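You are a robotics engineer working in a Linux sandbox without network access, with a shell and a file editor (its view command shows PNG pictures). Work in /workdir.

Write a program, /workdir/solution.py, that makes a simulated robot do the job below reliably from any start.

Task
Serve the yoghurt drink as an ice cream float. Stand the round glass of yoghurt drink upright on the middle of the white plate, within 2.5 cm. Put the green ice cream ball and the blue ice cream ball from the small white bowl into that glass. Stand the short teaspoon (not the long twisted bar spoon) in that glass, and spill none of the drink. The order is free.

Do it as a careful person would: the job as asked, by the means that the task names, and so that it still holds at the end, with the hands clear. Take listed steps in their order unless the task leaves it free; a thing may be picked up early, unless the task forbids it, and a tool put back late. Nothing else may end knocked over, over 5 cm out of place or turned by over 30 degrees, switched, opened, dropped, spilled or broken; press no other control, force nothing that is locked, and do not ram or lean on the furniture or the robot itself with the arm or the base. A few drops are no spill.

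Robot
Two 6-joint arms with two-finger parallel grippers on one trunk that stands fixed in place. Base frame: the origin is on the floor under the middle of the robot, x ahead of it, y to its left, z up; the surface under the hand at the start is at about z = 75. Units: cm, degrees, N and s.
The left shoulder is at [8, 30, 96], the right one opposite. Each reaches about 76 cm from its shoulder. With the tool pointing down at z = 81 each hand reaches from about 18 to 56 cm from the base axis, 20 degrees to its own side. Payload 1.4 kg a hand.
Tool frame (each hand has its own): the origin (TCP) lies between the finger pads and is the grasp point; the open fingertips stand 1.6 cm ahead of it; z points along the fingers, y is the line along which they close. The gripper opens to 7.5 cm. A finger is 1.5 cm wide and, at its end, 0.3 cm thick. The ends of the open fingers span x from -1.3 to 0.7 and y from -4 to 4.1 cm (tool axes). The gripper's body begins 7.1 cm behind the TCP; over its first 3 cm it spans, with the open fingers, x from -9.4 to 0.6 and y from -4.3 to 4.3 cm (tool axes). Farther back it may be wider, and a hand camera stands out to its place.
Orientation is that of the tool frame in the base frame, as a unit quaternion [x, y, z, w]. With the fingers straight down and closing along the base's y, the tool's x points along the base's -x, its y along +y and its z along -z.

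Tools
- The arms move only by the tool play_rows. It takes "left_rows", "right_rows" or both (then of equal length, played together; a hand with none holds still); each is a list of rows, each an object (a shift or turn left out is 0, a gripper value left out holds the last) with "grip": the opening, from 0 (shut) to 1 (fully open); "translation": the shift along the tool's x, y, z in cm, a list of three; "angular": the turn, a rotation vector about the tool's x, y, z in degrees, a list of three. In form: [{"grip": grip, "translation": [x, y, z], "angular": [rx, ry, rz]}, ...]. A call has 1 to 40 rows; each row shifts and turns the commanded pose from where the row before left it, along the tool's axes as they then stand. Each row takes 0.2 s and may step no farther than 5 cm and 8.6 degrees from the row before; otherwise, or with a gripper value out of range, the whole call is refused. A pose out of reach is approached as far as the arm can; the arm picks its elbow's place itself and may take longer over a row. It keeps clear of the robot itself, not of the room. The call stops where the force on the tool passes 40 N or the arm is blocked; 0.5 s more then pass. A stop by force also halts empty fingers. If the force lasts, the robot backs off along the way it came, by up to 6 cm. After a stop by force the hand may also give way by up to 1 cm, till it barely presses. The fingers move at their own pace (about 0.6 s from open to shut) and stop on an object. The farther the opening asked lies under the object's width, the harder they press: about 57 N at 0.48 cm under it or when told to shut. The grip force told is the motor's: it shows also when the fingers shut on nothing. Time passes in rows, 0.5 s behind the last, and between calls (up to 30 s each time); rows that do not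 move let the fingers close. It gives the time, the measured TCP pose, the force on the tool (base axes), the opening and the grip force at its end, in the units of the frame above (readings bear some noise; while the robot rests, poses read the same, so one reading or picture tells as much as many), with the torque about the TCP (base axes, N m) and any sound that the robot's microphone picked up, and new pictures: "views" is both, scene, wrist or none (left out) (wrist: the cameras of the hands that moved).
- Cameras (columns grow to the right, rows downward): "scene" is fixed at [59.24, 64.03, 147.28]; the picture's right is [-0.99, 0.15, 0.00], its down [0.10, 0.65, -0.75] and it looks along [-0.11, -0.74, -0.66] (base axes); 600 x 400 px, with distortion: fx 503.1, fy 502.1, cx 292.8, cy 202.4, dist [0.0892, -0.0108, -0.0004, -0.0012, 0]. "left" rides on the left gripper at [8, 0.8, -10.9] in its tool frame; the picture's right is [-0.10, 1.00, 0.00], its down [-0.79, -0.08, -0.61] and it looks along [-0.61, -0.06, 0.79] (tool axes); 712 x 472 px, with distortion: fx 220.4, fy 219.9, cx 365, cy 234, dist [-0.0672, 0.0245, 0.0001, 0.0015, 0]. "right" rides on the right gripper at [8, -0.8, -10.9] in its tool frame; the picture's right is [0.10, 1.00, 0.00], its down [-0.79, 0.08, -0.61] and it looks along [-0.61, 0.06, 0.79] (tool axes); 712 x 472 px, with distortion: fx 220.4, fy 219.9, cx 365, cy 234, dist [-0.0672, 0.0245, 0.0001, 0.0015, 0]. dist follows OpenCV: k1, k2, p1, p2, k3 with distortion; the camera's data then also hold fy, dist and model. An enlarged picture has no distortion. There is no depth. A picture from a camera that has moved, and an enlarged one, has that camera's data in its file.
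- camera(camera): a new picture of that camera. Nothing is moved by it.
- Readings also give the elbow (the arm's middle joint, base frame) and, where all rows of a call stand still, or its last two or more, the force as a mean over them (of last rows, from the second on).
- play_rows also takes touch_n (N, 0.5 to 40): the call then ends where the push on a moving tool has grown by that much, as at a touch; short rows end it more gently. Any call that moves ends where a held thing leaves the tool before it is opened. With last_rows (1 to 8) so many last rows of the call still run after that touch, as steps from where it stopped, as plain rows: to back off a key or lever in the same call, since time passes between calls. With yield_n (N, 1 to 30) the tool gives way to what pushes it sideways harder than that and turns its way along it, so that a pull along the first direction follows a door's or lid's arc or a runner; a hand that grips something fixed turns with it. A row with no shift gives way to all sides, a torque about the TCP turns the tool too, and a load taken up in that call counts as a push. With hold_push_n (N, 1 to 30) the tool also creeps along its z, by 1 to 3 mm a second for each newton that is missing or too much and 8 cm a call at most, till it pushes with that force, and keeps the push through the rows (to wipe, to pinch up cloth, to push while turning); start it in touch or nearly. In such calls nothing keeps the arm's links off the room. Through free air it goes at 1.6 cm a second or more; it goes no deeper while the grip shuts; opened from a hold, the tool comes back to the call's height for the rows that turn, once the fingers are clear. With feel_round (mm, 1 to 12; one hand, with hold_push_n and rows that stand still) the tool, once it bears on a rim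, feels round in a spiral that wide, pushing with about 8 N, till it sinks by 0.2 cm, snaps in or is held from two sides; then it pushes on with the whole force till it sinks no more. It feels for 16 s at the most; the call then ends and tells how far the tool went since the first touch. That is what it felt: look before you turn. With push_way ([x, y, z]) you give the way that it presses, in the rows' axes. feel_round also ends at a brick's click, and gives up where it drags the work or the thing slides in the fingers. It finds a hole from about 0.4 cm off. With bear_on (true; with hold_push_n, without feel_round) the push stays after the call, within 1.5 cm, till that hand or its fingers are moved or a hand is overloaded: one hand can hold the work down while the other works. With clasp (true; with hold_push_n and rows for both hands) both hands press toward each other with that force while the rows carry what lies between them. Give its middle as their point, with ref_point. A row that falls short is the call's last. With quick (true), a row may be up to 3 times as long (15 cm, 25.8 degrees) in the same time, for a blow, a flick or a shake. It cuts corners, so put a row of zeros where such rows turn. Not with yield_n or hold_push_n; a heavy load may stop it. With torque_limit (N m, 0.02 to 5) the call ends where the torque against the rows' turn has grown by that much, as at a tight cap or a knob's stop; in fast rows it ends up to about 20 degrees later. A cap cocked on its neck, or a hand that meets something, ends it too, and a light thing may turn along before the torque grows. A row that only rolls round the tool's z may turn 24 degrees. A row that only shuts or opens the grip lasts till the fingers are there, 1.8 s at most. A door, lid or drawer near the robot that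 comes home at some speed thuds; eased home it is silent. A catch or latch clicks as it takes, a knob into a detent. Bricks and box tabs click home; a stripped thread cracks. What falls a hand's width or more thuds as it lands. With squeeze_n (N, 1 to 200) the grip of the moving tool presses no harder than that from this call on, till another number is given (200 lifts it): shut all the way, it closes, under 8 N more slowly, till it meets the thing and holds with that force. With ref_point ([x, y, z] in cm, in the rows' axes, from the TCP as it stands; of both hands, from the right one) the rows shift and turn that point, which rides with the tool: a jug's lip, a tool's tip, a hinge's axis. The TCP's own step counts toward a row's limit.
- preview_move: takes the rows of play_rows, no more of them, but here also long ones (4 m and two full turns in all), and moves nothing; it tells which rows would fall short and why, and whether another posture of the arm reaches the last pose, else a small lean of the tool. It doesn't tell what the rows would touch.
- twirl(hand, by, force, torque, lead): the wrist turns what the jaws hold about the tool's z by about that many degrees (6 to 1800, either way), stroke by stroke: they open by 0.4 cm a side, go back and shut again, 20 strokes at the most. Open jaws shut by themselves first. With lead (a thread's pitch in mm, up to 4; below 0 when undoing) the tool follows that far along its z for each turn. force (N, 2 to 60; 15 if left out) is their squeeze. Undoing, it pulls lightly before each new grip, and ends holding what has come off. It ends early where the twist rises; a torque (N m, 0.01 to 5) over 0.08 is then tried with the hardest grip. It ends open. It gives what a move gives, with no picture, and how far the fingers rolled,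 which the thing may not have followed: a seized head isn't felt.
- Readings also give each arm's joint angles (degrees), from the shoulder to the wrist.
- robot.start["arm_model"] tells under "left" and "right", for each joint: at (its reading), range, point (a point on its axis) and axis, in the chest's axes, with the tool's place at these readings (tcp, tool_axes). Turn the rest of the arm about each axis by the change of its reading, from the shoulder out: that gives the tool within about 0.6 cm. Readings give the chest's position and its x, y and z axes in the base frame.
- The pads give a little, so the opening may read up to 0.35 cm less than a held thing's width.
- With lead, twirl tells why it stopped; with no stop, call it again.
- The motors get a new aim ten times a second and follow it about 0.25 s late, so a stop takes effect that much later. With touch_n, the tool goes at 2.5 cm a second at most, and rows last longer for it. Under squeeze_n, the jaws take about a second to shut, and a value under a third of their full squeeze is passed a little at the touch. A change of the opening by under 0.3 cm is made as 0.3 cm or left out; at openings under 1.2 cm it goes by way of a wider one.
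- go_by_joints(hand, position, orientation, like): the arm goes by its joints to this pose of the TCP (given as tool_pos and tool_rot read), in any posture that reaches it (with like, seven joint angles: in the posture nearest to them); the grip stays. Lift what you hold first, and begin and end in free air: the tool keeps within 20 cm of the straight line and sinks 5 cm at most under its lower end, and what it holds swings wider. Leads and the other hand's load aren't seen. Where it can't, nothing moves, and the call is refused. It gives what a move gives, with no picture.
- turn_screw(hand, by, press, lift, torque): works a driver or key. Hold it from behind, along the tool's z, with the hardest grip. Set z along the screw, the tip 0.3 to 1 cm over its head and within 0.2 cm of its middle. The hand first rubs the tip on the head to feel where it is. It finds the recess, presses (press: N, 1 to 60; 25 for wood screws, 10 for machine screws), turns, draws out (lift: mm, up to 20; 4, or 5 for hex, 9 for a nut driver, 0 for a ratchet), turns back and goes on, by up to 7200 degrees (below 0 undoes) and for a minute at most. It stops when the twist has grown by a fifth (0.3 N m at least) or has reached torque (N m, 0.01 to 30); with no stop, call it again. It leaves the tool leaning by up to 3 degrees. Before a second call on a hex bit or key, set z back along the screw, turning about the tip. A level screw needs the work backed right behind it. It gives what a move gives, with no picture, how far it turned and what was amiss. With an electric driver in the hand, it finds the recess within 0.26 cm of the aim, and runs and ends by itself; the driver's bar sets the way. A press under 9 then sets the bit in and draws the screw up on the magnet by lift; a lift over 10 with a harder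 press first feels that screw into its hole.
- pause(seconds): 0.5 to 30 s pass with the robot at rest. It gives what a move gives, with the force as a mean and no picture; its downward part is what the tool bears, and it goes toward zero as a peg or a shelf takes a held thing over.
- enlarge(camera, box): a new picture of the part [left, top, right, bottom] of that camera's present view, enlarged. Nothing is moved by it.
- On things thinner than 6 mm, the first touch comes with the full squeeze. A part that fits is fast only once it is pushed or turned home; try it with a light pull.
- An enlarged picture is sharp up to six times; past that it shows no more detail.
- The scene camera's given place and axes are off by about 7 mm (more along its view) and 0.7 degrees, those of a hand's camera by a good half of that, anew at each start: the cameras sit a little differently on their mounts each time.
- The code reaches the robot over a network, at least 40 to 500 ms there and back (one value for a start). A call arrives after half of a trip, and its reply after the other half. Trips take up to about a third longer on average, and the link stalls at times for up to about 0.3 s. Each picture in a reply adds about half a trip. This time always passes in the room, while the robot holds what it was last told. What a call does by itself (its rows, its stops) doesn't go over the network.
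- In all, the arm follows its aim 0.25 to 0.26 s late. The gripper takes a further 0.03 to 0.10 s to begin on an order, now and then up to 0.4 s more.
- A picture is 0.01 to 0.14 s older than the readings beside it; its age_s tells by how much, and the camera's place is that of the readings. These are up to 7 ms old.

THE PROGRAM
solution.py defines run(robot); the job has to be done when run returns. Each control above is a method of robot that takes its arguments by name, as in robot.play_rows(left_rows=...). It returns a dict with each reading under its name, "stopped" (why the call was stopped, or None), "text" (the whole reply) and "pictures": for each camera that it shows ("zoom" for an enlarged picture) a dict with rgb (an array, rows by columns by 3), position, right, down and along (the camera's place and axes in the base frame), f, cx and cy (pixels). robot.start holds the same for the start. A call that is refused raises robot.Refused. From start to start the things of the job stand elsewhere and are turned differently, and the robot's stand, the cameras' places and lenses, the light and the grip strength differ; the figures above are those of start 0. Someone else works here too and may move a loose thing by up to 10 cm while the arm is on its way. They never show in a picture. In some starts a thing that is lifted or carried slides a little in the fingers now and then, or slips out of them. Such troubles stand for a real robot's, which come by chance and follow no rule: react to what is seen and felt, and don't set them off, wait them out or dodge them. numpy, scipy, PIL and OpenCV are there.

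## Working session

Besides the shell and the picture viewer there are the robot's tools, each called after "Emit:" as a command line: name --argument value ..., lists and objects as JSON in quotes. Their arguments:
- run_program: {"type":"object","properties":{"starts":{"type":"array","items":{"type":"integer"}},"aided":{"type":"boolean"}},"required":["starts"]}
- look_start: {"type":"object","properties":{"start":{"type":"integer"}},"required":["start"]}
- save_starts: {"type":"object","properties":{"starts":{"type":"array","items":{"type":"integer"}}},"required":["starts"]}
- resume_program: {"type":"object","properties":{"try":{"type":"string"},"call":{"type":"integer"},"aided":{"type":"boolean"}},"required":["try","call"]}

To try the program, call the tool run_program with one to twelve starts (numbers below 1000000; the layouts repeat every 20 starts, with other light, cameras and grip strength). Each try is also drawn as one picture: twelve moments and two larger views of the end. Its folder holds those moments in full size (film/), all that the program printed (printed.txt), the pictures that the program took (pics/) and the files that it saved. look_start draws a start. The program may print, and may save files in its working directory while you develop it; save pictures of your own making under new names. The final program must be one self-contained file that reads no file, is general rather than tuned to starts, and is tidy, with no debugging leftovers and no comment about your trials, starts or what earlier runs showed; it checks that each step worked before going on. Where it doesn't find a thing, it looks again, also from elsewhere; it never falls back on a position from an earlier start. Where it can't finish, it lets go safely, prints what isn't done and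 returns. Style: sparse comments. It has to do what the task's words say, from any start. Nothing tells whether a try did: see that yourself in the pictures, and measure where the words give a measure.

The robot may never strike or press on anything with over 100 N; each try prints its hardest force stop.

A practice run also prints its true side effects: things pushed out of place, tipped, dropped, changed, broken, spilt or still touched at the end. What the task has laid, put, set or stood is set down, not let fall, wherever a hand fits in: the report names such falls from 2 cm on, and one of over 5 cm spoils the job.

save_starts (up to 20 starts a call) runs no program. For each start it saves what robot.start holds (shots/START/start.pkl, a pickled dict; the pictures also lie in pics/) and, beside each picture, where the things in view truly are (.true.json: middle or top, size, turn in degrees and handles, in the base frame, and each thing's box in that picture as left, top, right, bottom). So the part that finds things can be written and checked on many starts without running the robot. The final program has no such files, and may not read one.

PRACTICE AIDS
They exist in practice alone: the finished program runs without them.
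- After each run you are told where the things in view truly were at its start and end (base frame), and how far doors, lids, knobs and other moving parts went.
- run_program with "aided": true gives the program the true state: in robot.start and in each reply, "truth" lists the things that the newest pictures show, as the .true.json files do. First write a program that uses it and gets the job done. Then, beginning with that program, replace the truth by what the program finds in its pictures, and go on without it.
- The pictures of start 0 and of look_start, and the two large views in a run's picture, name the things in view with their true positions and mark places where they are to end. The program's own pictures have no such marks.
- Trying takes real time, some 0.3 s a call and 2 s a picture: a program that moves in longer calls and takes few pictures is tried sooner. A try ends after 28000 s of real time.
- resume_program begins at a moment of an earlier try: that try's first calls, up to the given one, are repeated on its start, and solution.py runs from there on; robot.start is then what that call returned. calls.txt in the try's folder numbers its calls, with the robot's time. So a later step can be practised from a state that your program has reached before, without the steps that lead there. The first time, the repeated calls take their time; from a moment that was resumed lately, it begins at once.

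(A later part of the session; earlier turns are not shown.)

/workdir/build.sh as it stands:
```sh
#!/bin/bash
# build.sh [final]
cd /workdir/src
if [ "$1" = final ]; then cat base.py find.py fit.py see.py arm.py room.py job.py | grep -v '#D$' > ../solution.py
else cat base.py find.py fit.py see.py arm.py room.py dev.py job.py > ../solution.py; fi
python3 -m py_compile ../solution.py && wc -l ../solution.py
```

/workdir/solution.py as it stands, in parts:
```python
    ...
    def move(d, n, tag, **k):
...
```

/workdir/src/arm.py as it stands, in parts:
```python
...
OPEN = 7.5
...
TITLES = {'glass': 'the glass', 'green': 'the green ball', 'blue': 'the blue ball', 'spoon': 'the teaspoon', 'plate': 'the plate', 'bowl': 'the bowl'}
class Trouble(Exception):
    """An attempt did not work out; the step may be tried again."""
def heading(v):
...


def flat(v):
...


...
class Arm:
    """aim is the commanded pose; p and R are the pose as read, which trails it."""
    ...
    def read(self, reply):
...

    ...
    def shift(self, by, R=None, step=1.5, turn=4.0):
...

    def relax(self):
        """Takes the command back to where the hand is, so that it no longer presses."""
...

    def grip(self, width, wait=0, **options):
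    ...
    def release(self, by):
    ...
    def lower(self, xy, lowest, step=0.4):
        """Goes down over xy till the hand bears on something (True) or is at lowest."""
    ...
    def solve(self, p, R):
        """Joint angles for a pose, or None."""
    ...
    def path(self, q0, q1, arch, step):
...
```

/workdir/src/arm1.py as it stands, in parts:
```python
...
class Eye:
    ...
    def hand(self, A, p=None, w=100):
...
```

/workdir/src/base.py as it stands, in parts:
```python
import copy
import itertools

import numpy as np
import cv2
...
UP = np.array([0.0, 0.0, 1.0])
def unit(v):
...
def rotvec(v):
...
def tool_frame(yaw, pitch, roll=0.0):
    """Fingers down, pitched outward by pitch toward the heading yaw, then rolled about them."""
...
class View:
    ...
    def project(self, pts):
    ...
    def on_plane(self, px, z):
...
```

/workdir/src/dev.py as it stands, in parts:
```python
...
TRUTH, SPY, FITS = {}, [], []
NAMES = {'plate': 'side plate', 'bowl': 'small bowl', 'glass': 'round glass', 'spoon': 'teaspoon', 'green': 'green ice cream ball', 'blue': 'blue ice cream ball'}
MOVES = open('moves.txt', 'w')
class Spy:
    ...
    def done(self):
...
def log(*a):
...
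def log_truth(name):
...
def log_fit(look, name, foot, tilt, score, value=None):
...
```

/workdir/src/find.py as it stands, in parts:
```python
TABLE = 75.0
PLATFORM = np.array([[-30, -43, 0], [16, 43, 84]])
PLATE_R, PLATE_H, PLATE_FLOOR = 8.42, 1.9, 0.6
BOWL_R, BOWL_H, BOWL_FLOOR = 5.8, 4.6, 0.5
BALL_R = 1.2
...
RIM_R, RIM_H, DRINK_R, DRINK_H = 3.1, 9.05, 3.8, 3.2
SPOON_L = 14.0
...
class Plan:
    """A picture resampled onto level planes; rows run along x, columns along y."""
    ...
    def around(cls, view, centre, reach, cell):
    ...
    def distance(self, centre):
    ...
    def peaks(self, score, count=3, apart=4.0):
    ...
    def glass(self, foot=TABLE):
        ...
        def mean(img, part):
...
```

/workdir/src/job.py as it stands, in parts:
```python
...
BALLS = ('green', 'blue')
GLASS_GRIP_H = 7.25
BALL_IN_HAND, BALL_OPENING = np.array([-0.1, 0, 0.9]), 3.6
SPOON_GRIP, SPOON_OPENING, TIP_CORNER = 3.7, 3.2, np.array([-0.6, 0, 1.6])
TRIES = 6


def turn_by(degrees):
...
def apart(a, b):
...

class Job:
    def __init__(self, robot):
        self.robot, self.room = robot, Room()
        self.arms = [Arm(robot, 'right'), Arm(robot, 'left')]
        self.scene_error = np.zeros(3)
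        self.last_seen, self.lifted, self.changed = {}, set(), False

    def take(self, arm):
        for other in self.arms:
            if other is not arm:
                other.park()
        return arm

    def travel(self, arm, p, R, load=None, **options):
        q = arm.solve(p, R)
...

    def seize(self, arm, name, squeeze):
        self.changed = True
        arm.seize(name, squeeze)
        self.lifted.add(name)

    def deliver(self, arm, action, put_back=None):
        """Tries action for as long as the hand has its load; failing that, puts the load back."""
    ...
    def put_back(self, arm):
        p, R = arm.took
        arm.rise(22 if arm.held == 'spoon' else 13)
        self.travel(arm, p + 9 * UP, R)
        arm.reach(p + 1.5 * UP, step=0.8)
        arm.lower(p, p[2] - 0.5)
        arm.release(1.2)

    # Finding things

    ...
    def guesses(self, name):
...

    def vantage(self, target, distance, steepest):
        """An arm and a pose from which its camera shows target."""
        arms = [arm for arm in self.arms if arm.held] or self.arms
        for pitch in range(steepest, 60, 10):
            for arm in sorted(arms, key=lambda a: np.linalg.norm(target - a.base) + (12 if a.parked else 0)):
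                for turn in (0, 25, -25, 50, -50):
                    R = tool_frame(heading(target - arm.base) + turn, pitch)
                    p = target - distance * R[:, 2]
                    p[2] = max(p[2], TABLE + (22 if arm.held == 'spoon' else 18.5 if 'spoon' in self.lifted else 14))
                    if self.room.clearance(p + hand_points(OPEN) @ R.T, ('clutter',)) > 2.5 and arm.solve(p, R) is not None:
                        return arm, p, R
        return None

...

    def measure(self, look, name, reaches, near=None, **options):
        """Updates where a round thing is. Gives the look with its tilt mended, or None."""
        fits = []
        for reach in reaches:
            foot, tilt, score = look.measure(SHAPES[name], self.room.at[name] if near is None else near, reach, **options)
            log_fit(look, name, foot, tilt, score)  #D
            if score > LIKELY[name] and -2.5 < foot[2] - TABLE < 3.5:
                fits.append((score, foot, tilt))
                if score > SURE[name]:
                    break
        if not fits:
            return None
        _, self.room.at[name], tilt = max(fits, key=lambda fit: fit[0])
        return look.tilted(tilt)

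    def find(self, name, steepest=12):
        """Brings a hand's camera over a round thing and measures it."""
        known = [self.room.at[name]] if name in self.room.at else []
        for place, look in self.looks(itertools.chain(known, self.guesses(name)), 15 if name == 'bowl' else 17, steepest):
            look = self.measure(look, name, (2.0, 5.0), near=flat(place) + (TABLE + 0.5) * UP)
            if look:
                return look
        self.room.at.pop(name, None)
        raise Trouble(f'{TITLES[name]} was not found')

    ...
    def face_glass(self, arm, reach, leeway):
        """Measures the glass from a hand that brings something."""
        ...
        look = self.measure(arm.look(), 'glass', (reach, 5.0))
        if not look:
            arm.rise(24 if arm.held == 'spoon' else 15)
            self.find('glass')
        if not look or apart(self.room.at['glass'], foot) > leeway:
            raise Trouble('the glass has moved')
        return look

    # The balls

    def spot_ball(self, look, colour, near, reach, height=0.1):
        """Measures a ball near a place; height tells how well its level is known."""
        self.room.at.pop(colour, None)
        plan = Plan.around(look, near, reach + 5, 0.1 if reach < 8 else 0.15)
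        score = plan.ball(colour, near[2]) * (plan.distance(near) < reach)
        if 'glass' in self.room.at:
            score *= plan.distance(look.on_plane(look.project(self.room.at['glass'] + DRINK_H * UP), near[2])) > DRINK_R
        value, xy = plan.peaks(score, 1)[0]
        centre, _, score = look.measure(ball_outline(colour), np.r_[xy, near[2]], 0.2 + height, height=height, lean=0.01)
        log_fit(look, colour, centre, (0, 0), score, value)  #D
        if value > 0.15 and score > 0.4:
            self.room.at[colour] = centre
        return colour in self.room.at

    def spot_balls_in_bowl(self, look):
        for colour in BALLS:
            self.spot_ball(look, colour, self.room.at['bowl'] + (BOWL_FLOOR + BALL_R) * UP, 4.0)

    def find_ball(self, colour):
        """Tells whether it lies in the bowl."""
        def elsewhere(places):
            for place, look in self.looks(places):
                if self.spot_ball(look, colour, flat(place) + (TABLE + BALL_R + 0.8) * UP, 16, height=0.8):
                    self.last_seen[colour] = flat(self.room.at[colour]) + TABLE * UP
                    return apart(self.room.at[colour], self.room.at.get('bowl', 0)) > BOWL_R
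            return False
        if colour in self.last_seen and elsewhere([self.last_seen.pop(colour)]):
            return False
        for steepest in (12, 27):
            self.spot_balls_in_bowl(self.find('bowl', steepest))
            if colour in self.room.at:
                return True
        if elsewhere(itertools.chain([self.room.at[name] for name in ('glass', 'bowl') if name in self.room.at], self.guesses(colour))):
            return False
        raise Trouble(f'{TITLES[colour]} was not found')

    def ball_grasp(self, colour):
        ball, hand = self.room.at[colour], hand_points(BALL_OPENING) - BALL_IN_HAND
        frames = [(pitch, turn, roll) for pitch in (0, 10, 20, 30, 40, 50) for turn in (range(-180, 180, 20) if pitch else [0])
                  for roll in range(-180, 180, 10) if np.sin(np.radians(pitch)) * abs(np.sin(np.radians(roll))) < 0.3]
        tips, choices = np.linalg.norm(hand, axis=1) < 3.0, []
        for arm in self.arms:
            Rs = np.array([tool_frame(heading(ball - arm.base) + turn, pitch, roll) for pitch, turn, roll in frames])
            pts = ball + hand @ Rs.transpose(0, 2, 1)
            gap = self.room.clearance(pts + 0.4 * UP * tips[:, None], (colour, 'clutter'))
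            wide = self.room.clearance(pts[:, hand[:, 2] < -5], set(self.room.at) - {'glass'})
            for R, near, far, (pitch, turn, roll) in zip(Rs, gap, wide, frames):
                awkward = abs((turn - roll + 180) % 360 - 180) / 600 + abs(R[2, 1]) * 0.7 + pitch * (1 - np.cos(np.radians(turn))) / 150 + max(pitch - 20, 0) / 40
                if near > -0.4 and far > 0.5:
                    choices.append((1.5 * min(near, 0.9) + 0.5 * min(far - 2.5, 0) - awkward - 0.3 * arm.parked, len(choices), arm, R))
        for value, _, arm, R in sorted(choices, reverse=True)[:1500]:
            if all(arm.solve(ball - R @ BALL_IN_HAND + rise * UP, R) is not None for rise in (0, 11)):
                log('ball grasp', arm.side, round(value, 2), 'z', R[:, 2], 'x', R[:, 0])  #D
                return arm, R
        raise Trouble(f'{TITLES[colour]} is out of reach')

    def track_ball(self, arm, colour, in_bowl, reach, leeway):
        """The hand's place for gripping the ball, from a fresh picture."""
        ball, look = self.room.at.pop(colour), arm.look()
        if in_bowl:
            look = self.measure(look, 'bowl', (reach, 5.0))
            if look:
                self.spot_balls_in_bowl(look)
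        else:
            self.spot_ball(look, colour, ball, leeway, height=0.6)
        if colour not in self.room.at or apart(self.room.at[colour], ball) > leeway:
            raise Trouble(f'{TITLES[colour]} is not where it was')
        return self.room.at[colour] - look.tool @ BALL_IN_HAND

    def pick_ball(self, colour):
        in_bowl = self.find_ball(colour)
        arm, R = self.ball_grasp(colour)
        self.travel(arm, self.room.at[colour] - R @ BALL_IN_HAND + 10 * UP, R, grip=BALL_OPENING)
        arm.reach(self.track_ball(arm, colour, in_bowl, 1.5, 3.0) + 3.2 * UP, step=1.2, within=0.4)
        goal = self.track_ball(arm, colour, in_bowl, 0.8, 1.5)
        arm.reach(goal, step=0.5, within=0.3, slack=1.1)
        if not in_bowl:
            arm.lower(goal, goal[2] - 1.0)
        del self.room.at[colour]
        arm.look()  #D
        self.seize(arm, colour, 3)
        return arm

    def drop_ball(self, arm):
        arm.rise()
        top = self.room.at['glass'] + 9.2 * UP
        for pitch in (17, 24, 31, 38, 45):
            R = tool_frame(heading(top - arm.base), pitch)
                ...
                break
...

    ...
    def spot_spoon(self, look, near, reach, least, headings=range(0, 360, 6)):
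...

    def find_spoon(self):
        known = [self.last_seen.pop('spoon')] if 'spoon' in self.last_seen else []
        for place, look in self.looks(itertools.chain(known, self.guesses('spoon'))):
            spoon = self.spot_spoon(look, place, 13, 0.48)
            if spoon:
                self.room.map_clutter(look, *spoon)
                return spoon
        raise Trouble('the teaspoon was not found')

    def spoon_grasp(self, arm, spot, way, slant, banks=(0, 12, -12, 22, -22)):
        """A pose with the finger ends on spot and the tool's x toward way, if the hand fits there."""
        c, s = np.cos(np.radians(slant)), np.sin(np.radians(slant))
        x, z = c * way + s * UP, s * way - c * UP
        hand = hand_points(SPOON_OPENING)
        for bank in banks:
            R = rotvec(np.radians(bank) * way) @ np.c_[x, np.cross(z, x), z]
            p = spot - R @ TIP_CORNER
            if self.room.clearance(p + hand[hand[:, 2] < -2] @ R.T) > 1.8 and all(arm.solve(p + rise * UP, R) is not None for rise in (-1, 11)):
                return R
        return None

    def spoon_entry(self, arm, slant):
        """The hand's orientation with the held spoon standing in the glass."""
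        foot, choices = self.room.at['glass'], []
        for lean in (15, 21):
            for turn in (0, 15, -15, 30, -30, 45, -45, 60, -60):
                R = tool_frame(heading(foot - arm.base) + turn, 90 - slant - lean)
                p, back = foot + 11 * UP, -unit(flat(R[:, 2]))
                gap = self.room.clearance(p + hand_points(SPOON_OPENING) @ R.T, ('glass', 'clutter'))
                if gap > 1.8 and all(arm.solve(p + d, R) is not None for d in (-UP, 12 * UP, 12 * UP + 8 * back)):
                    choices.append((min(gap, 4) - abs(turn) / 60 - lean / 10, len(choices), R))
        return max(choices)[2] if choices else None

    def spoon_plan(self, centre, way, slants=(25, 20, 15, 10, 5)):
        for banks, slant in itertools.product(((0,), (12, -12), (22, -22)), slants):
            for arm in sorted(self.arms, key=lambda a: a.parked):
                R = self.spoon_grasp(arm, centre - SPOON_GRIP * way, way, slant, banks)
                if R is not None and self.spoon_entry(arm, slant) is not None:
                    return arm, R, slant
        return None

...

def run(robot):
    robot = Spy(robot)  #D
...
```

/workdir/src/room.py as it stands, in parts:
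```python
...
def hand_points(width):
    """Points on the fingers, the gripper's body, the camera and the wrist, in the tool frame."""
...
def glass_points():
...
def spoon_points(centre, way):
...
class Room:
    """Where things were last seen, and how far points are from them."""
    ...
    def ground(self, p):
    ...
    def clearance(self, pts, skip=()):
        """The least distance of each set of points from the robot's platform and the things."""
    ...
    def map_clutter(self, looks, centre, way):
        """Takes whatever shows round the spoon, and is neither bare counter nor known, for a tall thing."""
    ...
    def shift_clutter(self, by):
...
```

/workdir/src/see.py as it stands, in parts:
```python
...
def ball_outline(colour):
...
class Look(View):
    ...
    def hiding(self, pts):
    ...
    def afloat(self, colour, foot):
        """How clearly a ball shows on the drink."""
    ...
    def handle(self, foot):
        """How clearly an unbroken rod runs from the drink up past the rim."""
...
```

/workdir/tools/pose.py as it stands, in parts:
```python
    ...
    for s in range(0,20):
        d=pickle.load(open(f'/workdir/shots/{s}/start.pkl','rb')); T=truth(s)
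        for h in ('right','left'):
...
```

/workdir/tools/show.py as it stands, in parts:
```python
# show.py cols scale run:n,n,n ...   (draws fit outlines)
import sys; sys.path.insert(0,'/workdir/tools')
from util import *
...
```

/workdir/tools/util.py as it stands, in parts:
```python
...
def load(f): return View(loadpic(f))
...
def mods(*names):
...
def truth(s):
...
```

```bash
cd /workdir && python3 - <<'E'
def sub(f,a,b):
    s=open(f).read(); assert s.count(a)==1,(f,a,s.count(a)); open(f,'w').write(s.replace(a,b))
def between(f,a,b,new):
    s=open(f).read(); i=s.index(a); j=s.index(b,i) if b else len(s); open(f,'w').write(s[:i]+new+s[j:])
J='src/job.py'
sub(J,'''BALL_IN_HAND, BALL_OPENING = np.array([-0.1, 0, 0.9]), 3.6
SPOON_GRIP, SPOON_OPENING, TIP_CORNER = 3.7, 3.2, np.array([-0.6, 0, 1.6])
TRIES = 6
''','''BALL_IN_HAND, BALL_OPENING, BALL_CAGE = np.array([-0.1, 0, 0.9]), 3.6, 2.75
SPOON_GRIP, SPOON_OPENING, TIP_CORNER = 4.4, 3.2, np.array([-0.6, 0, 1.6])
TRIES = 7
''')
sub(J,'''class Job:
    def __init__(self, robot):
        self.robot, self.room = robot, Room()
        self.arms = [Arm(robot, 'right'), Arm(robot, 'left')]
        self.scene_error = np.zeros(3)
        self.last_seen, self.lifted, self.changed = {}, set(), False
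''','''class SpoonGrasp(NamedTuple):
    """along counts from the spoon's middle toward its bowl; with sense 1 the bowl is on the camera's side."""
    arm: Arm
    along: float
    slant: float
    sense: int

    def pose(self, centre, way):
        c, s = np.cos(np.radians(self.slant)), np.sin(np.radians(self.slant))
        x, z = c * self.sense * way + s * UP, s * self.sense * way - c * UP
        R = np.c_[x, np.cross(z, x), z]
        return centre + self.along * way - R @ TIP_CORNER, R


class Job:
    def __init__(self, robot):
        self.robot, self.room = robot, Room()
        self.arms = [Arm(robot, 'right'), Arm(robot, 'left')]
        self.scene_error = np.zeros(3)
        self.last_seen, self.tried = {}, {name: [] for name in (*BALLS, 'spoon')}
        self.lifted, self.released, self.done, self.changed = set(), set(), set(), False
''')
sub(J,'''    def seize(self, arm, name, squeeze):
        self.changed = True
        arm.seize(name, squeeze)
        self.lifted.add(name)
''','''    def seize(self, arm, name, *squeeze):
        arm.seize(name, *squeeze)
        self.lifted.add(name)
        self.changed = True
''')
sub(J,'''        arm.lower(p, p[2] - 0.5)
        arm.release(1.2)
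''','''        arm.lower(p, p[2] - 0.5)
        arm.relax()
        arm.release(1.2)
''')
between(J,"    def vantage(self","    def measure(self",'''    def vantage(self, target, distance, steepest, aside, arms):
        """An arm and a pose from which its camera shows target."""
        arms = [arm for arm in self.arms if arm.held] or arms or self.arms
        for pitch in range(steepest, 60, 10):
            for arm in sorted(arms, key=lambda a: np.linalg.norm(target - a.base) + (12 if a.parked else 0)):
                for turn in (aside, 0, 25, -25, 50, -50):
                    R = tool_frame(heading(target - arm.base) + turn, pitch)
                    p = target - distance * R[:, 2]
                    p[2] = max(p[2], TABLE + (22 if arm.held == 'spoon' else 18.5 if 'spoon' in self.lifted else 14))
                    if self.room.clearance(p + hand_points(OPEN) @ R.T, ('clutter',)) > 2.5 and arm.solve(p, R) is not None:
                        return arm, p, R
        return None

    def looks(self, places, distance=17, steepest=12, aside=0, arms=None):
        """Each place that a hand can get to see, with that arm and its picture."""
        for place in places:
            found = self.vantage(place, distance, steepest, aside, arms)
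            if found:
                arm, p, R = found
                self.travel(arm, p, R, grip=None if arm.held else OPEN)
                yield place, arm, arm.look()

''')
sub(J,'''    def find(self, name, steepest=12):''','''    def find(self, name, steepest=12, aside=0):''')
sub(J,'''        for place, look in self.looks(itertools.chain(known, self.guesses(name)), 15 if name == 'bowl' else 17, steepest):''',
'''        for place, _, look in self.looks(itertools.chain(known, self.guesses(name)), 15 if name == 'bowl' else 17, steepest, aside):''')

between(J,"    # The balls\n","    def drop_ball(self",'''    # The balls

    def spot_ball(self, look, colour, near, reach, height=0.1):
        """Measures a ball near a place, if it shows; height tells how well its level is known."""
        plan = Plan.around(look, near, reach + 5, 0.1 if reach < 8 else 0.15)
        score = plan.ball(colour, near[2]) * (plan.distance(near) < reach)
        if 'glass' in self.room.at:
            score *= plan.distance(look.on_plane(look.project(self.room.at['glass'] + DRINK_H * UP), near[2])) > DRINK_R
        value, xy = plan.peaks(score, 1)[0]
        centre, _, score = look.measure(ball_outline(colour), np.r_[xy, near[2]], 0.2 + height, height=height, lean=0.01)
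        log_fit(look, colour, centre, (0, 0), score, value)  #D
        if value > 0.15 and score > 0.4:
            self.room.at[colour] = centre
            return True
        return False

    def spot_balls_in_bowl(self, look):
        for colour in set(BALLS) - self.done:
            self.spot_ball(look, colour, self.room.at['bowl'] + (BOWL_FLOOR + BALL_R) * UP, 4.0)

    def find_ball(self, colour):
        """Tells whether it lies in the bowl."""
        def elsewhere(places):
            for place, _, look in self.looks(places):
                if self.spot_ball(look, colour, flat(place) + (TABLE + BALL_R + 0.8) * UP, 16, height=0.8):
                    self.last_seen[colour] = flat(self.room.at[colour]) + TABLE * UP
                    return apart(self.room.at[colour], self.room.at.get('bowl', 0)) > BOWL_R
            return False
        for name in BALLS:
            self.room.at.pop(name, None)
        if colour in self.last_seen and elsewhere([self.last_seen.pop(colour)]):
            return False
        self.room.at.pop(colour, None)
        for steepest, aside in ((12, 0), (2, 40), (22, -40)):
            self.spot_balls_in_bowl(self.find('bowl', steepest, aside))
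            if colour in self.room.at:
                return True
        if elsewhere(itertools.chain([self.room.at[name] for name in ('glass', 'bowl') if name in self.room.at], self.guesses(colour))):
            return False
        raise Trouble(f'{TITLES[colour]} was not found')

    def ball_grasp(self, colour):
        """The arm and the orientation whose fingers get round the ball most freely, unlike those that failed."""
        ball = self.room.at[colour]
        frames = np.array([(turn, pitch, roll) for pitch in range(0, 46, 5) for turn in (range(-180, 180, 15) if pitch else [0])
                           for roll in range(-180, 180, 10) if np.sin(np.radians(pitch)) * abs(np.sin(np.radians(roll))) < 0.25])
        turn, pitch, roll = frames.T
        awkward = np.abs((turn - roll + 180) % 360 - 180) / 600 + pitch * (1 - np.cos(np.radians(turn))) / 150 + (pitch - 15).clip(0) / 50
        wide, caged = (hand_points(width) - BALL_IN_HAND for width in (BALL_OPENING, BALL_CAGE))
        choices = []
        for arm in self.arms:
            Rs = np.array([tool_frame(heading(ball - arm.base) + frame[0], *frame[1:]) for frame in frames])
            above, there = ball + 0.6 * UP + wide @ Rs.transpose(0, 2, 1), ball + caged @ Rs.transpose(0, 2, 1)
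            near = np.minimum(*(self.room.clearance(pts, (colour, 'clutter')) for pts in (above, there + 0.15 * UP)))
            far = self.room.clearance(there[:, caged[:, 2] < -5], set(self.room.at) - {'glass'} | {'clutter'})
            value = 1.5 * np.minimum(near, 0.5) + 0.5 * np.minimum(far - 2.5, 0) - 2 * np.abs(Rs[:, 2, 1]) - awkward - 0.3 * arm.parked
            for R in self.tried[colour]:
                value -= 0.7 * (np.einsum('nij,ij->n', Rs, R) > 1 + 2 * np.cos(np.radians(25)))
            choices += [(value[k], arm, Rs[k]) for k in np.flatnonzero((near > -1.0) & (far > 0.5))]
        for value, arm, R in sorted(choices, key=lambda choice: -choice[0]):
            if all(arm.solve(ball - R @ BALL_IN_HAND + rise * UP + 0.7 * R[:, 2], R) is not None for rise in (0, 11)):
                log('ball grasp', arm.side, round(value, 2), 'z', R[:, 2], 'x', R[:, 0], 'tilt', round(R[2, 1], 2))  #D
                return arm, R
        raise Trouble(f'{TITLES[colour]} is out of reach')

    def track_ball(self, arm, colour, in_bowl, reach, leeway):
        """The hand's place for gripping the ball. One that the bowl's rim hides is placed by the bowl."""
        ball, bowl, look = self.room.at[colour], self.room.at.get('bowl'), arm.look()
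        if in_bowl:
            look = self.measure(look, 'bowl', (reach, 5.0))
            if look:
                self.room.at[colour] = ball + self.room.at['bowl'] - bowl
                self.spot_balls_in_bowl(look)
        elif not self.spot_ball(look, colour, ball, leeway, height=0.6):
            look = None
        if not look or apart(self.room.at[colour], ball) > leeway:
            raise Trouble(f'{TITLES[colour]} is not where it was')
        return self.room.at[colour] - look.tool @ BALL_IN_HAND

    def pick_ball(self, colour):
        in_bowl = self.find_ball(colour)
        arm, R = self.ball_grasp(colour)
        self.travel(arm, self.room.at[colour] - R @ BALL_IN_HAND + 10 * UP, R, grip=BALL_OPENING)
        self.tried[colour].append(R)
        arm.reach(self.track_ball(arm, colour, in_bowl, 1.5, 4.0) + 3.2 * UP, step=1.2, within=0.4)
        goal = self.track_ball(arm, colour, in_bowl, 0.8, 1.5)
        arm.reach(goal + 0.6 * UP, step=0.5, within=0.3, slack=1.1)
        log('at ball', arm.p - goal)  #D
        if arm.p[2] > goal[2] + 1.4 or apart(arm.p, goal) > 0.8:
            raise Trouble(f'the fingers did not get round {TITLES[colour]}')
        arm.grip(BALL_CAGE, wait=2, squeeze_n=6)
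        arm.reach(np.r_[arm.p[:2], goal[2]], step=0.3, within=0.25, slack=1.2)
        if not in_bowl:
            arm.lower(arm.p, goal[2] - 1.0)
        log('at ball', arm.p - goal)  #D
        arm.look()  #D
        self.seize(arm, colour, 6, (2.0, 1.68))
        del self.room.at[colour]
        return arm

''')

between(J,"    def find_spoon(self","def run(robot)",'''    def find_spoon(self):
        known = [self.last_seen.pop('spoon')] if 'spoon' in self.last_seen else []
        for place, arm, look in self.looks(itertools.chain(known, self.guesses('spoon'))):
            spoon = self.spot_spoon(look, place, 13, 0.48)
            if spoon:
                beyond = spoon[0] + 14 * unit(flat(spoon[0] - arm.base))
                self.room.map_clutter([look] + [found[2] for found in self.looks([beyond], 20, 22, arms=[arm])], *spoon)
                log_clutter(self.room)  #D
                return spoon
        raise Trouble('the teaspoon was not found')

    def spoon_grasps(self, turning):
        """Grasps by the handle's end to stand the spoon, or nearer its middle to lay it down better."""
        arms = sorted(self.arms, key=lambda a: a.parked)
        if not turning:
            return [SpoonGrasp(arm, -SPOON_GRIP, slant, 1) for slant in (25, 20, 15, 10) for arm in arms]
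        return [SpoonGrasp(arm, along, slant, sense) for along in (-1.0, -SPOON_GRIP) for slant in (0, -12, 12, -24, 24) for arm in arms for sense in (1, -1)]

    def hand_fits(self, grasp, spoon, spare):
        (p, R), hand = grasp.pose(*spoon), hand_points(SPOON_OPENING)
        out = unit(flat(p - grasp.arm.base))
        return (self.room.clearance(p + hand[hand[:, 2] < -2] @ R.T) > 1.2 + spare
                and all(grasp.arm.solve(p + d, R) is not None for d in (spare * out - UP, spare * out + 11 * UP, -spare * out)))

    def spoon_entry(self, grasp):
        """The hand's orientation with the held spoon standing in the glass."""
        arm, foot, choices = grasp.arm, self.room.at['glass'], []
        for lean in (15, 21):
            for turn in (0, 15, -15, 30, -30, 45, -45, 60, -60):
                R = tool_frame(heading(foot - arm.base) + turn, 90 - grasp.slant - lean)
                p, back = foot + 11 * UP, -unit(flat(R[:, 2]))
                gap = self.room.clearance(p + hand_points(SPOON_OPENING) @ R.T, ('glass', 'clutter'))
                if gap > 1.8 and all(arm.solve(p + d, R) is not None for d in (-UP, 13 * UP, 13 * UP + 8 * back)):
                    choices.append((min(gap, 4) - abs(turn) / 60 - lean / 10, R))
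        return max(choices, key=lambda choice: choice[0])[1] if choices else None

    def better_place(self, grasp, spoon, spare):
        """Where grasp can lay the spoon so that it can then be taken by the handle's end."""
        enders = [g for g in self.spoon_grasps(False) if g.slant == 20 and self.spoon_entry(g) is not None]
        moves = [(turn, np.array([x, y, 0])) for turn in range(-160, 161, 20) for x in (-8, -4, 0, 4, 8, 12) for y in (-8, -4, 0, 4, 8)]
        for turn, by in sorted(moves, key=lambda move: abs(move[0]) / 15 + np.linalg.norm(move[1]))[1:]:
            centre, way = spoon[0] + by, turn_by(turn) @ spoon[1]
            if (self.room.clearance(spoon_points(centre + 0.5 * UP, way)) > 3 and self.hand_fits(grasp, (centre, way), spare + 0.5)
                    and self.hand_fits(grasp, (centre - by / 2 + 4 * UP, turn_by(turn / 2) @ spoon[1]), spare)
                    and any(all(self.hand_fits(g, (centre, turn_by(k) @ way), 1.5) for k in (-9, 9)) for g in enders)):
                return centre, way
        return None

    def track_spoon(self, arm, spoon, reach, turn):
        seen = self.spot_spoon(arm.look(), spoon[0], reach, 0.38, heading(spoon[1]) + np.linspace(-turn, turn, 17))
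        if not seen:
            raise Trouble('the teaspoon is not where it was')
        self.room.shift_clutter(seen[0] - spoon[0])
        return seen

    def hover_over_spoon(self, spoon):
        """Brings a hand over the spoon. Gives the grasp, the spoon as seen from there, and where to lay it if need be."""
        def serves(grasp, turning, spare):
            if not self.hand_fits(grasp, spoon, spare):
                return None
            return self.better_place(grasp, spoon, spare) if turning else self.spoon_entry(grasp)
        for turning in (False, True):
            for grasp in sorted(self.spoon_grasps(turning), key=self.tried['spoon'].count):
                if self.tried['spoon'].count(grasp) < 2 and serves(grasp, turning, 1.0) is not None:
                    p, R = grasp.pose(*spoon)
                    self.travel(grasp.arm, p + 10 * UP, R, grip=SPOON_OPENING)
                    spoon = self.track_spoon(grasp.arm, spoon, 5.5, 20)
                    use = serves(grasp, turning, 0.3)
                    log('spoon plan', grasp.arm.side, grasp[1:], turning, use if turning else use is not None)  #D
                    if use is not None:
                        return grasp, spoon, use if turning else None
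        raise Trouble('the teaspoon is out of reach')

    def pick_spoon(self, grasp, spoon):
        """Gives the ends of its handle and of its bowl in the tool frame."""
        arm = grasp.arm
        for rise in (3.5, 1.5):
            p, R = grasp.pose(*spoon)
            arm.shift(p + (rise + self.room.ground(p) - TABLE) * UP - arm.p, R, step=1.0)
            if rise > 2:
                spoon = self.track_spoon(arm, spoon, 1.8, 8)
        touched = arm.lower(p, p[2] - 2.0)
        log('spoon touch', touched, arm.p - p)  #D
        arm.look()  #D
        if arm.p[2] > p[2] + self.room.ground(p) - TABLE + 3.0:
            raise Trouble('the fingers did not get down to the teaspoon')
        self.seize(arm, 'spoon', 30)
        axis = R.T @ unit(spoon[1] + 0.09 * UP)
        return TIP_CORNER + R.T @ (0.5 * UP) + (np.array([[-0.5], [0.5]]) * SPOON_L - grasp.along) * axis

    def lift_spoon(self, arm, ends, height):
        """Draws it out from under the robot's platform first."""
        under = PLATFORM[1, 0] + 2.5 - (arm.p + ends @ arm.R.T)[:, 0].min()
        if under > 0 and arm.p[2] < PLATFORM[1, 2]:
            arm.shift([under, 0, 2.0], step=0.8)
        arm.rise(height)

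    def lay_spoon(self, grasp, ends, place):
        arm, (p, R) = grasp.arm, grasp.pose(*place)
        self.lift_spoon(arm, ends, 6.5)
        arm.shift(p + 5 * UP - arm.p, R, turn=5.0)
        arm.shift(-3 * UP, step=1.0)
        arm.lower(p, p[2] - 2.0)
        arm.relax()
        arm.release(SPOON_OPENING)
        self.last_seen['spoon'] = place[0]
        arm.rise()

    def stand_spoon(self, grasp, ends):
        arm, entry, tip = grasp.arm, self.spoon_entry(grasp), ends[1]
        self.lift_spoon(arm, ends, 14 if arm.R[2, 2] < -0.85 else 24)
        if entry is None:
            raise Trouble('the glass is out of reach')
        back = -unit(flat(entry[:, 2]))
        self.travel(arm, self.room.at['glass'] + 11.5 * UP + 8 * back - entry @ tip, entry, load=ends, step=2.0)
        for behind, reach, leeway in ((4.0, 2.0, 4.0), (0.2, 1.0, 1.5)):
            look = self.face_glass(arm, reach, leeway)
            log_truth('spoon')  #D
            goal = self.room.at['glass'] + behind * back - look.tool @ tip
            arm.reach(goal + 11.3 * UP, step=1.0, within=0.3)
        if arm.lower(goal, goal[2] + 7.2, step=0.7):
            raise Trouble('it met the rim')
        self.face_glass(arm, 0.7, 1.5)
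        log_truth('spoon')  #D
        arm.shift(goal + 0.8 * back + 2.2 * UP - arm.p, step=0.5)
        touched = arm.lower(goal + 0.8 * back, goal[2] - 1.5, step=0.45)
        log('spoon in', touched, arm.p - goal)  #D
        if arm.p[2] > goal[2] + 2.5:
            raise Trouble('it did not reach the bottom')
        arm.relax()
        arm.look()  #D
        log_truth('spoon')  #D
        arm.release(2.3)
        self.released.add('spoon')
        arm.shift(2.5 * back + 3.5 * UP, step=0.7)
        arm.shift(2 * back + (TABLE + 19 - arm.p[2]) * UP)

    def add_spoon(self):
        for _ in range(2):
            grasp, spoon, place = self.hover_over_spoon(self.find_spoon())
            self.tried['spoon'].append(grasp)
            ends = self.pick_spoon(grasp, spoon)
            self.tried['spoon'].clear()
            if place is None:
                return self.deliver(grasp.arm, lambda: self.stand_spoon(grasp, ends))
            self.deliver(grasp.arm, lambda: self.lay_spoon(grasp, ends, place))

    # The whole job

    def inspect(self):
        """Looks at the glass, from up to three sides, and notes what is where it belongs."""
        offsets = []
        self.done.discard('glass')
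        for steepest, aside in ((17, 0), (37, 35), (27, -35)):
            look = self.find('glass', steepest, aside)
            foot = self.room.at['glass']
            log('afloat', [round(look.afloat(colour, foot), 2) for colour in BALLS], 'handle', round(look.handle(foot), 2), sorted(self.lifted))  #D
            self.done |= {colour for colour in BALLS if colour in self.lifted and look.afloat(colour, foot) > 0.3}
            if 'spoon' in self.lifted and look.handle(foot) > (0.2 if 'spoon' in self.released else 0.3):
                self.done.add('spoon')
            if self.measure(look.hiding(foot + glass_points()), 'plate', (1.5, 4.0), near=foot - PLATE_FLOOR * UP, height=0.4, lean=1.0):
                offsets.append(apart(foot, self.room.at['plate']))
                log('off the middle', foot - self.room.at['plate'])  #D
            if offsets and np.mean(offsets) < (1.5 if len(offsets) == 1 else 1.9):
                self.done.add('glass')
            if self.done >= self.lifted:
                break
        if not offsets:
            self.room.at.pop('plate', None)

    def attempt(self, step, *args):
        try:
            step(*args)
        except Trouble as trouble:
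            print(f'trying again: {trouble}')
            log('trouble', trouble)  #D
        for arm in self.arms:
            try:
                arm.rise()
            except Trouble as trouble:
                print(trouble)

    def serve(self):
        """Gives the things that did not get to their places."""
        steps = {'glass': (self.place_glass,), 'green': (self.add_ball, 'green'), 'blue': (self.add_ball, 'blue'), 'spoon': (self.add_spoon,)}
        tries = dict.fromkeys(steps, 0)
        self.attempt(self.survey)
        while True:
            left = [name for name in steps if name not in self.done and tries[name] < TRIES and (name == 'glass' or 'glass' in self.room.at)]
            if not left:
                return [name for name in steps if name not in self.done]
            name = min(set(left) & set(BALLS), key=lambda colour: (tries[colour], BALLS.index(colour))) if left[0] in BALLS else left[0]
            tries[name] += 1
            self.attempt(*steps[name])
            if self.changed:
                self.changed = False
                self.attempt(self.inspect)


''')
sub('src/base.py','import itertools\n','import itertools\nfrom typing import NamedTuple\n')
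open('src/dev.py','a').write('''

def log_clutter(room):
    pickle.dump(room.clutter, open(f'clutter{SPY[0].n}.pkl', 'wb'))
''')
E
./build.sh; sed -n '/def drop_ball/,/def spot_spoon/p' src/job.py
```

```text
1525 ../solution.py
    def drop_ball(self, arm):
        arm.rise()
        top = self.room.at['glass'] + 9.2 * UP
        for pitch in (17, 24, 31, 38, 45):
            R = tool_frame(heading(top - arm.base), pitch)
            spot = unit(flat(R[:, 2])) * (pitch - 15) * 0.035 - R @ BALL_IN_HAND
            if all(arm.solve(top + spot + R[:, 2] * 2 + rise * UP, R) is not None for rise in (0, 7)):
                break
        self.travel(arm, top + spot + (8 if 'spoon' in self.lifted else 5) * UP, R, step=1.5)
        for rise, reach, leeway in ((1.8, 2.0, 4.0), (-1.7, 0.7, 1.5)):
            self.face_glass(arm, reach, leeway)
            log_truth(arm.held)  #D
            arm.reach(self.room.at['glass'] + spot + (9.2 + rise) * UP, step=0.7, within=0.3)
        self.face_glass(arm, 0.5, 1.5)
        log_truth(arm.held)  #D
        miss = arm.p - self.room.at['glass'] - spot
        if apart(miss, 0) > 1.3 or miss[2] > 9.2:
            raise Trouble('it did not get into the mouth of the glass')
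        arm.release(0.8)
        arm.shift(7 * UP, step=0.8)

    def add_ball(self, colour):
        arm = self.pick_ball(colour)
        self.deliver(arm, lambda: self.drop_ball(arm))

    # The spoon

    def spot_spoon(self, look, near, reach, least, headings=range(0, 360, 6)):
```

```bash
cd /workdir && python3 - <<'E'
def sub(f,a,b):
    s=open(f).read(); assert s.count(a)==1,(f,a,s.count(a)); open(f,'w').write(s.replace(a,b))
J='src/job.py'
sub(J,'''        for colour in set(BALLS) - self.done:
            self.spot_ball(look, colour, self.room.at['bowl'] + (BOWL_FLOOR + BALL_R) * UP, 4.0)''','''        for colour in BALLS:
            if colour not in self.done:
                self.spot_ball(look, colour, self.room.at['bowl'] + (BOWL_FLOOR + BALL_R) * UP, 4.0)''')
sub(J,"if g.slant == 20 and","if g.slant >= 20 and")
sub(J,'''            if (self.room.clearance(spoon_points(centre + 0.5 * UP, way)) > 3 and self.hand_fits(grasp, (centre, way), spare + 0.5)
                    and self.hand_fits(grasp, (centre - by / 2 + 4 * UP, turn_by(turn / 2) @ spoon[1]), spare)
''','''            carried = [(spoon[0] + share * by + 4 * UP, turn_by(share * turn) @ spoon[1]) for share in (1 / 3, 2 / 3)]
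            if (self.room.clearance(spoon_points(centre + 0.5 * UP, way)) > 3 and self.hand_fits(grasp, (centre, way), spare + 0.5)
                    and all(self.room.clearance(spoon_points(*pose)) > 1.5 and self.hand_fits(grasp, pose, spare) for pose in carried)
''')
E
cat > /tmp/t8.py <<'E'
import sys; sys.path.insert(0,'/workdir/tools')
import util
from util import *
import time
mods('base','find','fit','see','arm','room','job')
MSG=[]
util.log=lambda *a: MSG.append(' '.join(str(x) for x in a))
class Fake: pass
for s in range(int(sys.argv[1]),20,2):
    st=pickle.load(open(f'/workdir/shots/{s}/start.pkl','rb')); T={}
    for k in (s,s+20,s+40):
        for n,t in truth(k).items(): T.setdefault(n,t)
    r=Fake(); r.start=st; J=Job(r); t0=time.time(); MSG.clear()
    J.arms[1].parked=True
    at=J.room.at
    for n,m in (('plate','side plate'),('bowl','small bowl')): at[n]=np.r_[T[m]['centre'][:2],75.]
    at['glass']=at['plate']+0.6*UP
    for c in ('green','blue'): at[c]=np.array(T[c+' ice cream ball']['centre'],float)
    t1=time.time()
    for c in ('green','blue'):
        J.ball_grasp(c); del at[c]
    t2=time.time()
    t=T['teaspoon']; c=np.r_[t['centre'][:2],75.]; w=rotvec(np.radians(t['yaw'])*UP)[:,0]
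    g=np.arange(-26,26,0.25); m=np.array(T['mug']['centre'][:2])
    d=np.hypot(g[:,None]+c[0]-m[0],g[None]+c[1]-m[1])-5.0
    for k,v in T.items():
        if 'opened yog' in k: d=np.minimum(d,np.hypot(g[:,None]+c[0]-v['centre'][0],g[None]+c[1]-v['centre'][1])-3.5)
    J.room.clutter=(c[:2]-26,0.25,d.clip(0))
    J.arms[0].parked=np.linalg.norm(c-J.arms[0].base)-12>np.linalg.norm(c-J.arms[1].base)+0; J.arms[1].parked=not J.arms[0].parked
    J.travel=lambda *a,**k: None; J.track_spoon=lambda arm,sp,*a: sp
    try:
        grasp,sp,place=J.hover_over_spoon((c,w))
        if place: 
            MSG[-1]=MSG[-1][:MSG[-1].index('True')]+f'TURN {heading(w):.0f}->{heading(place[1]):.0f} by {place[0]-c}'
            J.hover_over_spoon(place)
    except Trouble as e: MSG.append(str(e))
    print(s,f't {t2-t1:.1f} {time.time()-t2:.1f}','::',' ; '.join(m.replace('ball grasp','').replace('spoon plan','SP') for m in MSG),flush=True)
E
(python3 /tmp/t8.py 0 > /tmp/o0 2>&1 & python3 /tmp/t8.py 1 > /tmp/o1 2>&1; wait); cat /tmp/o0 /tmp/o1 | sort -n | sed -E 's/ x \[[^]]*\]//g'
```

```text
0 t 1.5 5.1 ::  right 0.19 z [ 0.15  0.21 -0.97] tilt -0.04 ;  right 0.37 z [ 0.13  0.23 -0.97] tilt 0.0 ; SP left (-1.0, -12, -1) TURN 24->84 by [-8.  8.  0.] ; SP left (-4.4, 25, 1) False True
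1 t 1.5 0.8 ::  right 0.15 z [ 0.03  0.08 -1.  ] tilt 0.02 ;  right 0.32 z [ 0.11  0.24 -0.97] tilt -0.0 ; SP left (-1.0, 0, -1) TURN -74->-14 by [0. 0. 0.] ; SP right (-4.4, 25, 1) False True
2 t 1.6 2.9 ::  right 0.19 z [ 0.15  0.21 -0.97] tilt -0.04 ;  right 0.37 z [ 0.13  0.23 -0.97] tilt 0.0 ; SP left (-1.0, 0, 1) TURN 167->67 by [0. 0. 0.] ; SP left (-4.4, 25, 1) False True
3 t 1.5 1.0 ::  right 0.18 z [ 0.05  0.07 -1.  ] tilt -0.02 ;  right 0.3 z [ 0.14  0.22 -0.97] tilt -0.0 ; SP left (-1.0, -12, 1) TURN -167->133 by [0. 0. 0.] ; SP left (-4.4, 20, 1) False True
4 t 1.5 0.1 ::  right 0.19 z [ 0.15  0.21 -0.97] tilt -0.04 ;  right 0.37 z [ 0.13  0.23 -0.97] tilt -0.0 ; SP left (-4.4, 25, 1) False True
5 t 1.7 0.1 ::  right 0.19 z [ 0.15  0.21 -0.97] tilt -0.04 ;  right 0.37 z [ 0.13  0.22 -0.97] tilt 0.0 ; SP left (-4.4, 25, 1) False True
6 t 1.5 0.1 ::  right 0.17 z [ 0.14  0.22 -0.97] tilt 0.0 ;  right 0.41 z [ 0.12  0.23 -0.97] tilt 0.0 ; SP left (-4.4, 25, 1) False True
7 t 1.5 4.4 ::  right 0.18 z [ 0.05  0.07 -1.  ] tilt -0.02 ;  right 0.3 z [ 0.14  0.22 -0.97] tilt 0.0 ; SP left (-1.0, 0, -1) TURN -61->-121 by [-4. -4.  0.] ; SP left (-4.4, 25, 1) False True
8 t 1.5 0.1 ::  right 0.23 z [-0.12 -0.23 -0.97] tilt 0.0 ;  right 0.25 z [ 0.14  0.21 -0.97] tilt -0.04 ; SP left (-4.4, 25, 1) False True
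9 t 20.7 0.1 ::  left -0.83 z [ 0.31 -0.63 -0.71] tilt 0.0 ;  right -0.73 z [ 0.18  0.62 -0.77] tilt 0.0 ; SP left (-4.4, 25, 1) False True
10 t 1.7 2.0 ::  right 0.17 z [ 0.14  0.22 -0.97] tilt -0.0 ;  right 0.41 z [ 0.12  0.23 -0.97] tilt 0.0 ; SP left (-1.0, 0, 1) TURN 165->85 by [0. 0. 0.] ; SP left (-4.4, 25, 1) False True
11 t 1.6 0.0 ::  right 0.15 z [ 0.03  0.08 -1.  ] tilt 0.02 ;  right 0.32 z [ 0.11  0.24 -0.97] tilt 0.0 ; the teaspoon is out of reach
12 t 1.5 0.1 ::  right 0.17 z [ 0.14  0.22 -0.97] tilt 0.0 ;  right 0.41 z [ 0.12  0.23 -0.97] tilt 0.0 ; SP left (-4.4, 10, 1) False True
13 t 1.4 0.7 ::  right 0.17 z [ 0.14  0.22 -0.97] tilt 0.0 ;  right 0.41 z [ 0.12  0.23 -0.97] tilt 0.0 ; SP left (-1.0, 0, 1) TURN 165->125 by [0. 0. 0.] ; SP left (-4.4, 25, 1) False True
14 t 1.4 0.1 ::  right 0.15 z [ 0.03  0.08 -1.  ] tilt 0.02 ;  right 0.32 z [ 0.11  0.24 -0.97] tilt 0.0 ; SP left (-4.4, 10, 1) False True
15 t 1.5 0.9 ::  right 0.17 z [ 0.14  0.22 -0.97] tilt 0.0 ;  right 0.41 z [ 0.12  0.23 -0.97] tilt 0.0 ; SP left (-1.0, 0, -1) TURN 9->89 by [0. 0. 0.] ; SP left (-4.4, 25, 1) False True
16 t 1.4 0.7 ::  right 0.27 z [ 0.12  0.23 -0.97] tilt -0.0 ;  right 0.3 z [ 0.09  0.24 -0.97] tilt 0.0 ; SP left (-1.0, 0, -1) TURN 58->98 by [0. 0. 0.] ; SP left (-4.4, 25, 1) False True
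17 t 1.3 0.1 ::  right 0.17 z [ 0.14  0.22 -0.97] tilt 0.0 ;  right 0.41 z [ 0.12  0.23 -0.97] tilt 0.0 ; SP left (-4.4, 25, 1) False True
18 t 1.4 4.0 ::  right 0.19 z [ 0.15  0.21 -0.97] tilt -0.04 ;  right 0.37 z [ 0.13  0.23 -0.97] tilt 0.0 ; SP left (-1.0, 0, 1) TURN -156->64 by [0. 0. 0.] ; SP left (-4.4, 25, 1) False True
19 t 1.3 3.4 ::  right 0.19 z [ 0.15  0.21 -0.97] tilt -0.04 ;  right 0.37 z [ 0.13  0.23 -0.97] tilt -0.0 ; SP left (-1.0, -12, 1) TURN -173->107 by [-4.  0.  0.] ; SP right (-4.4, 25, 1) False True
```

```bash
cd /workdir && cat > /tmp/t17.py <<'E'
exec(open('/tmp/t8.py').read().split("for s in range")[0])
for s in map(int,sys.argv[1:]):
    st=pickle.load(open(f'/workdir/shots/{s}/start.pkl','rb')); T={}
    for k in (s,s+20,s+40):
        for n,t in truth(k).items(): T.setdefault(n,t)
    r=Fake(); r.start=st; J=Job(r); at=J.room.at
    for n,m in (('plate','side plate'),('bowl','small bowl')): at[n]=np.r_[T[m]['centre'][:2],75.]
    at['glass']=at['plate']+0.6*UP
    t=T['teaspoon']; c=np.r_[t['centre'][:2],75.]; w=rotvec(np.radians(t['yaw'])*UP)[:,0]
    g=np.arange(-26,26,0.25); m=np.array(T['mug']['centre'][:2])
    d=np.hypot(g[:,None]+c[0]-m[0],g[None]+c[1]-m[1])-4.5
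    for k,v in T.items():
        if 'opened yog' in k: d=np.minimum(d,np.hypot(g[:,None]+c[0]-v['centre'][0],g[None]+c[1]-v['centre'][1])-3.5)
    J.room.clutter=(c[:2]-26,0.25,d.clip(0))
    out=f'{s} yaw {t["yaw"]:.0f}: '
    for gr in J.spoon_grasps(False)+(J.spoon_grasps(True) if s==11 else []):
        p,R=gr.pose(c,w); hand=hand_points(3.2); o=unit(flat(p-gr.arm.base))
        ik=''.join('+' if gr.arm.solve(p+d,R) is not None else '-' for d in (-UP,11*UP,o-UP,o+11*UP,-o))
        if '+' in ik: out+=f'{gr.arm.side[0]}{gr.slant}{"" if s!=11 else (gr.along,gr.sense)}:{J.room.clearance(p+hand[hand[:,2]<-2]@R.T):.1f}{ik}{"E" if J.spoon_entry(gr) is not None else "x"} '
    print(out)
E
python3 /tmp/t17.py 0 1 2 3 7 10 11 12 13 14 15 16 18 19
```

```text
0 yaw 24: l25:2.1+++++E 
1 yaw -74: 
2 yaw 167: l15:9.8+---+E l10:9.6+-+-+E 
3 yaw -167: l25:0.0+-+-+E l20:0.0+++++E l15:0.0+++++E l10:0.0+++++E 
7 yaw -61: 
10 yaw 165: l15:2.9----+E l10:2.9+-+-+E 
11 yaw -85: r25(-4.4, 1):-0.5+-+-+E r20(-4.4, 1):-0.5+-+-+E r15(-4.4, 1):-0.5+++++E r10(-4.4, 1):-0.4+++++E r0(-1.0, 1):0.1+++++E l0(-1.0, -1):0.7+++++E r-12(-1.0, 1):0.6+++++x l-12(-1.0, -1):0.6+++++E r12(-1.0, 1):-0.1+++++E l12(-1.0, -1):0.9+++++E r-24(-1.0, 1):0.9+++++x l-24(-1.0, -1):0.4+++++x r24(-1.0, 1):-0.3+++-+E l24(-1.0, -1):1.0+-+-+E r0(-4.4, 1):-0.2+++++E l0(-4.4, -1):0.4+++++E r-12(-4.4, 1):0.3+++++x l-12(-4.4, -1):0.3+++++E r12(-4.4, 1):-0.4+++++E l12(-4.4, -1):0.6+++++E r-24(-4.4, 1):0.7+++++x l-24(-4.4, -1):0.1+++++x r24(-4.4, 1):-0.5+-+-+E l24(-4.4, -1):0.7+++-+E 
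12 yaw -142: l25:2.1+++++E l20:2.5+++++E l15:2.6+++++E l10:3.1+++++E 
13 yaw 165: l25:0.0+-+-+E l20:0.0+-+-+E l15:0.0+++-+E l10:0.2+++++E 
14 yaw -152: l25:0.5+++++E l20:1.4+++++E l15:2.2+++++E l10:3.1+++++E 
15 yaw 9: 
16 yaw 58: l25:-0.5+++++E l20:-0.5+++++E l15:-0.5+++++E l10:-0.5+++++E 
18 yaw -156: l15:7.8+-+-+E l10:7.9+-+-+E 
19 yaw -173: 
```

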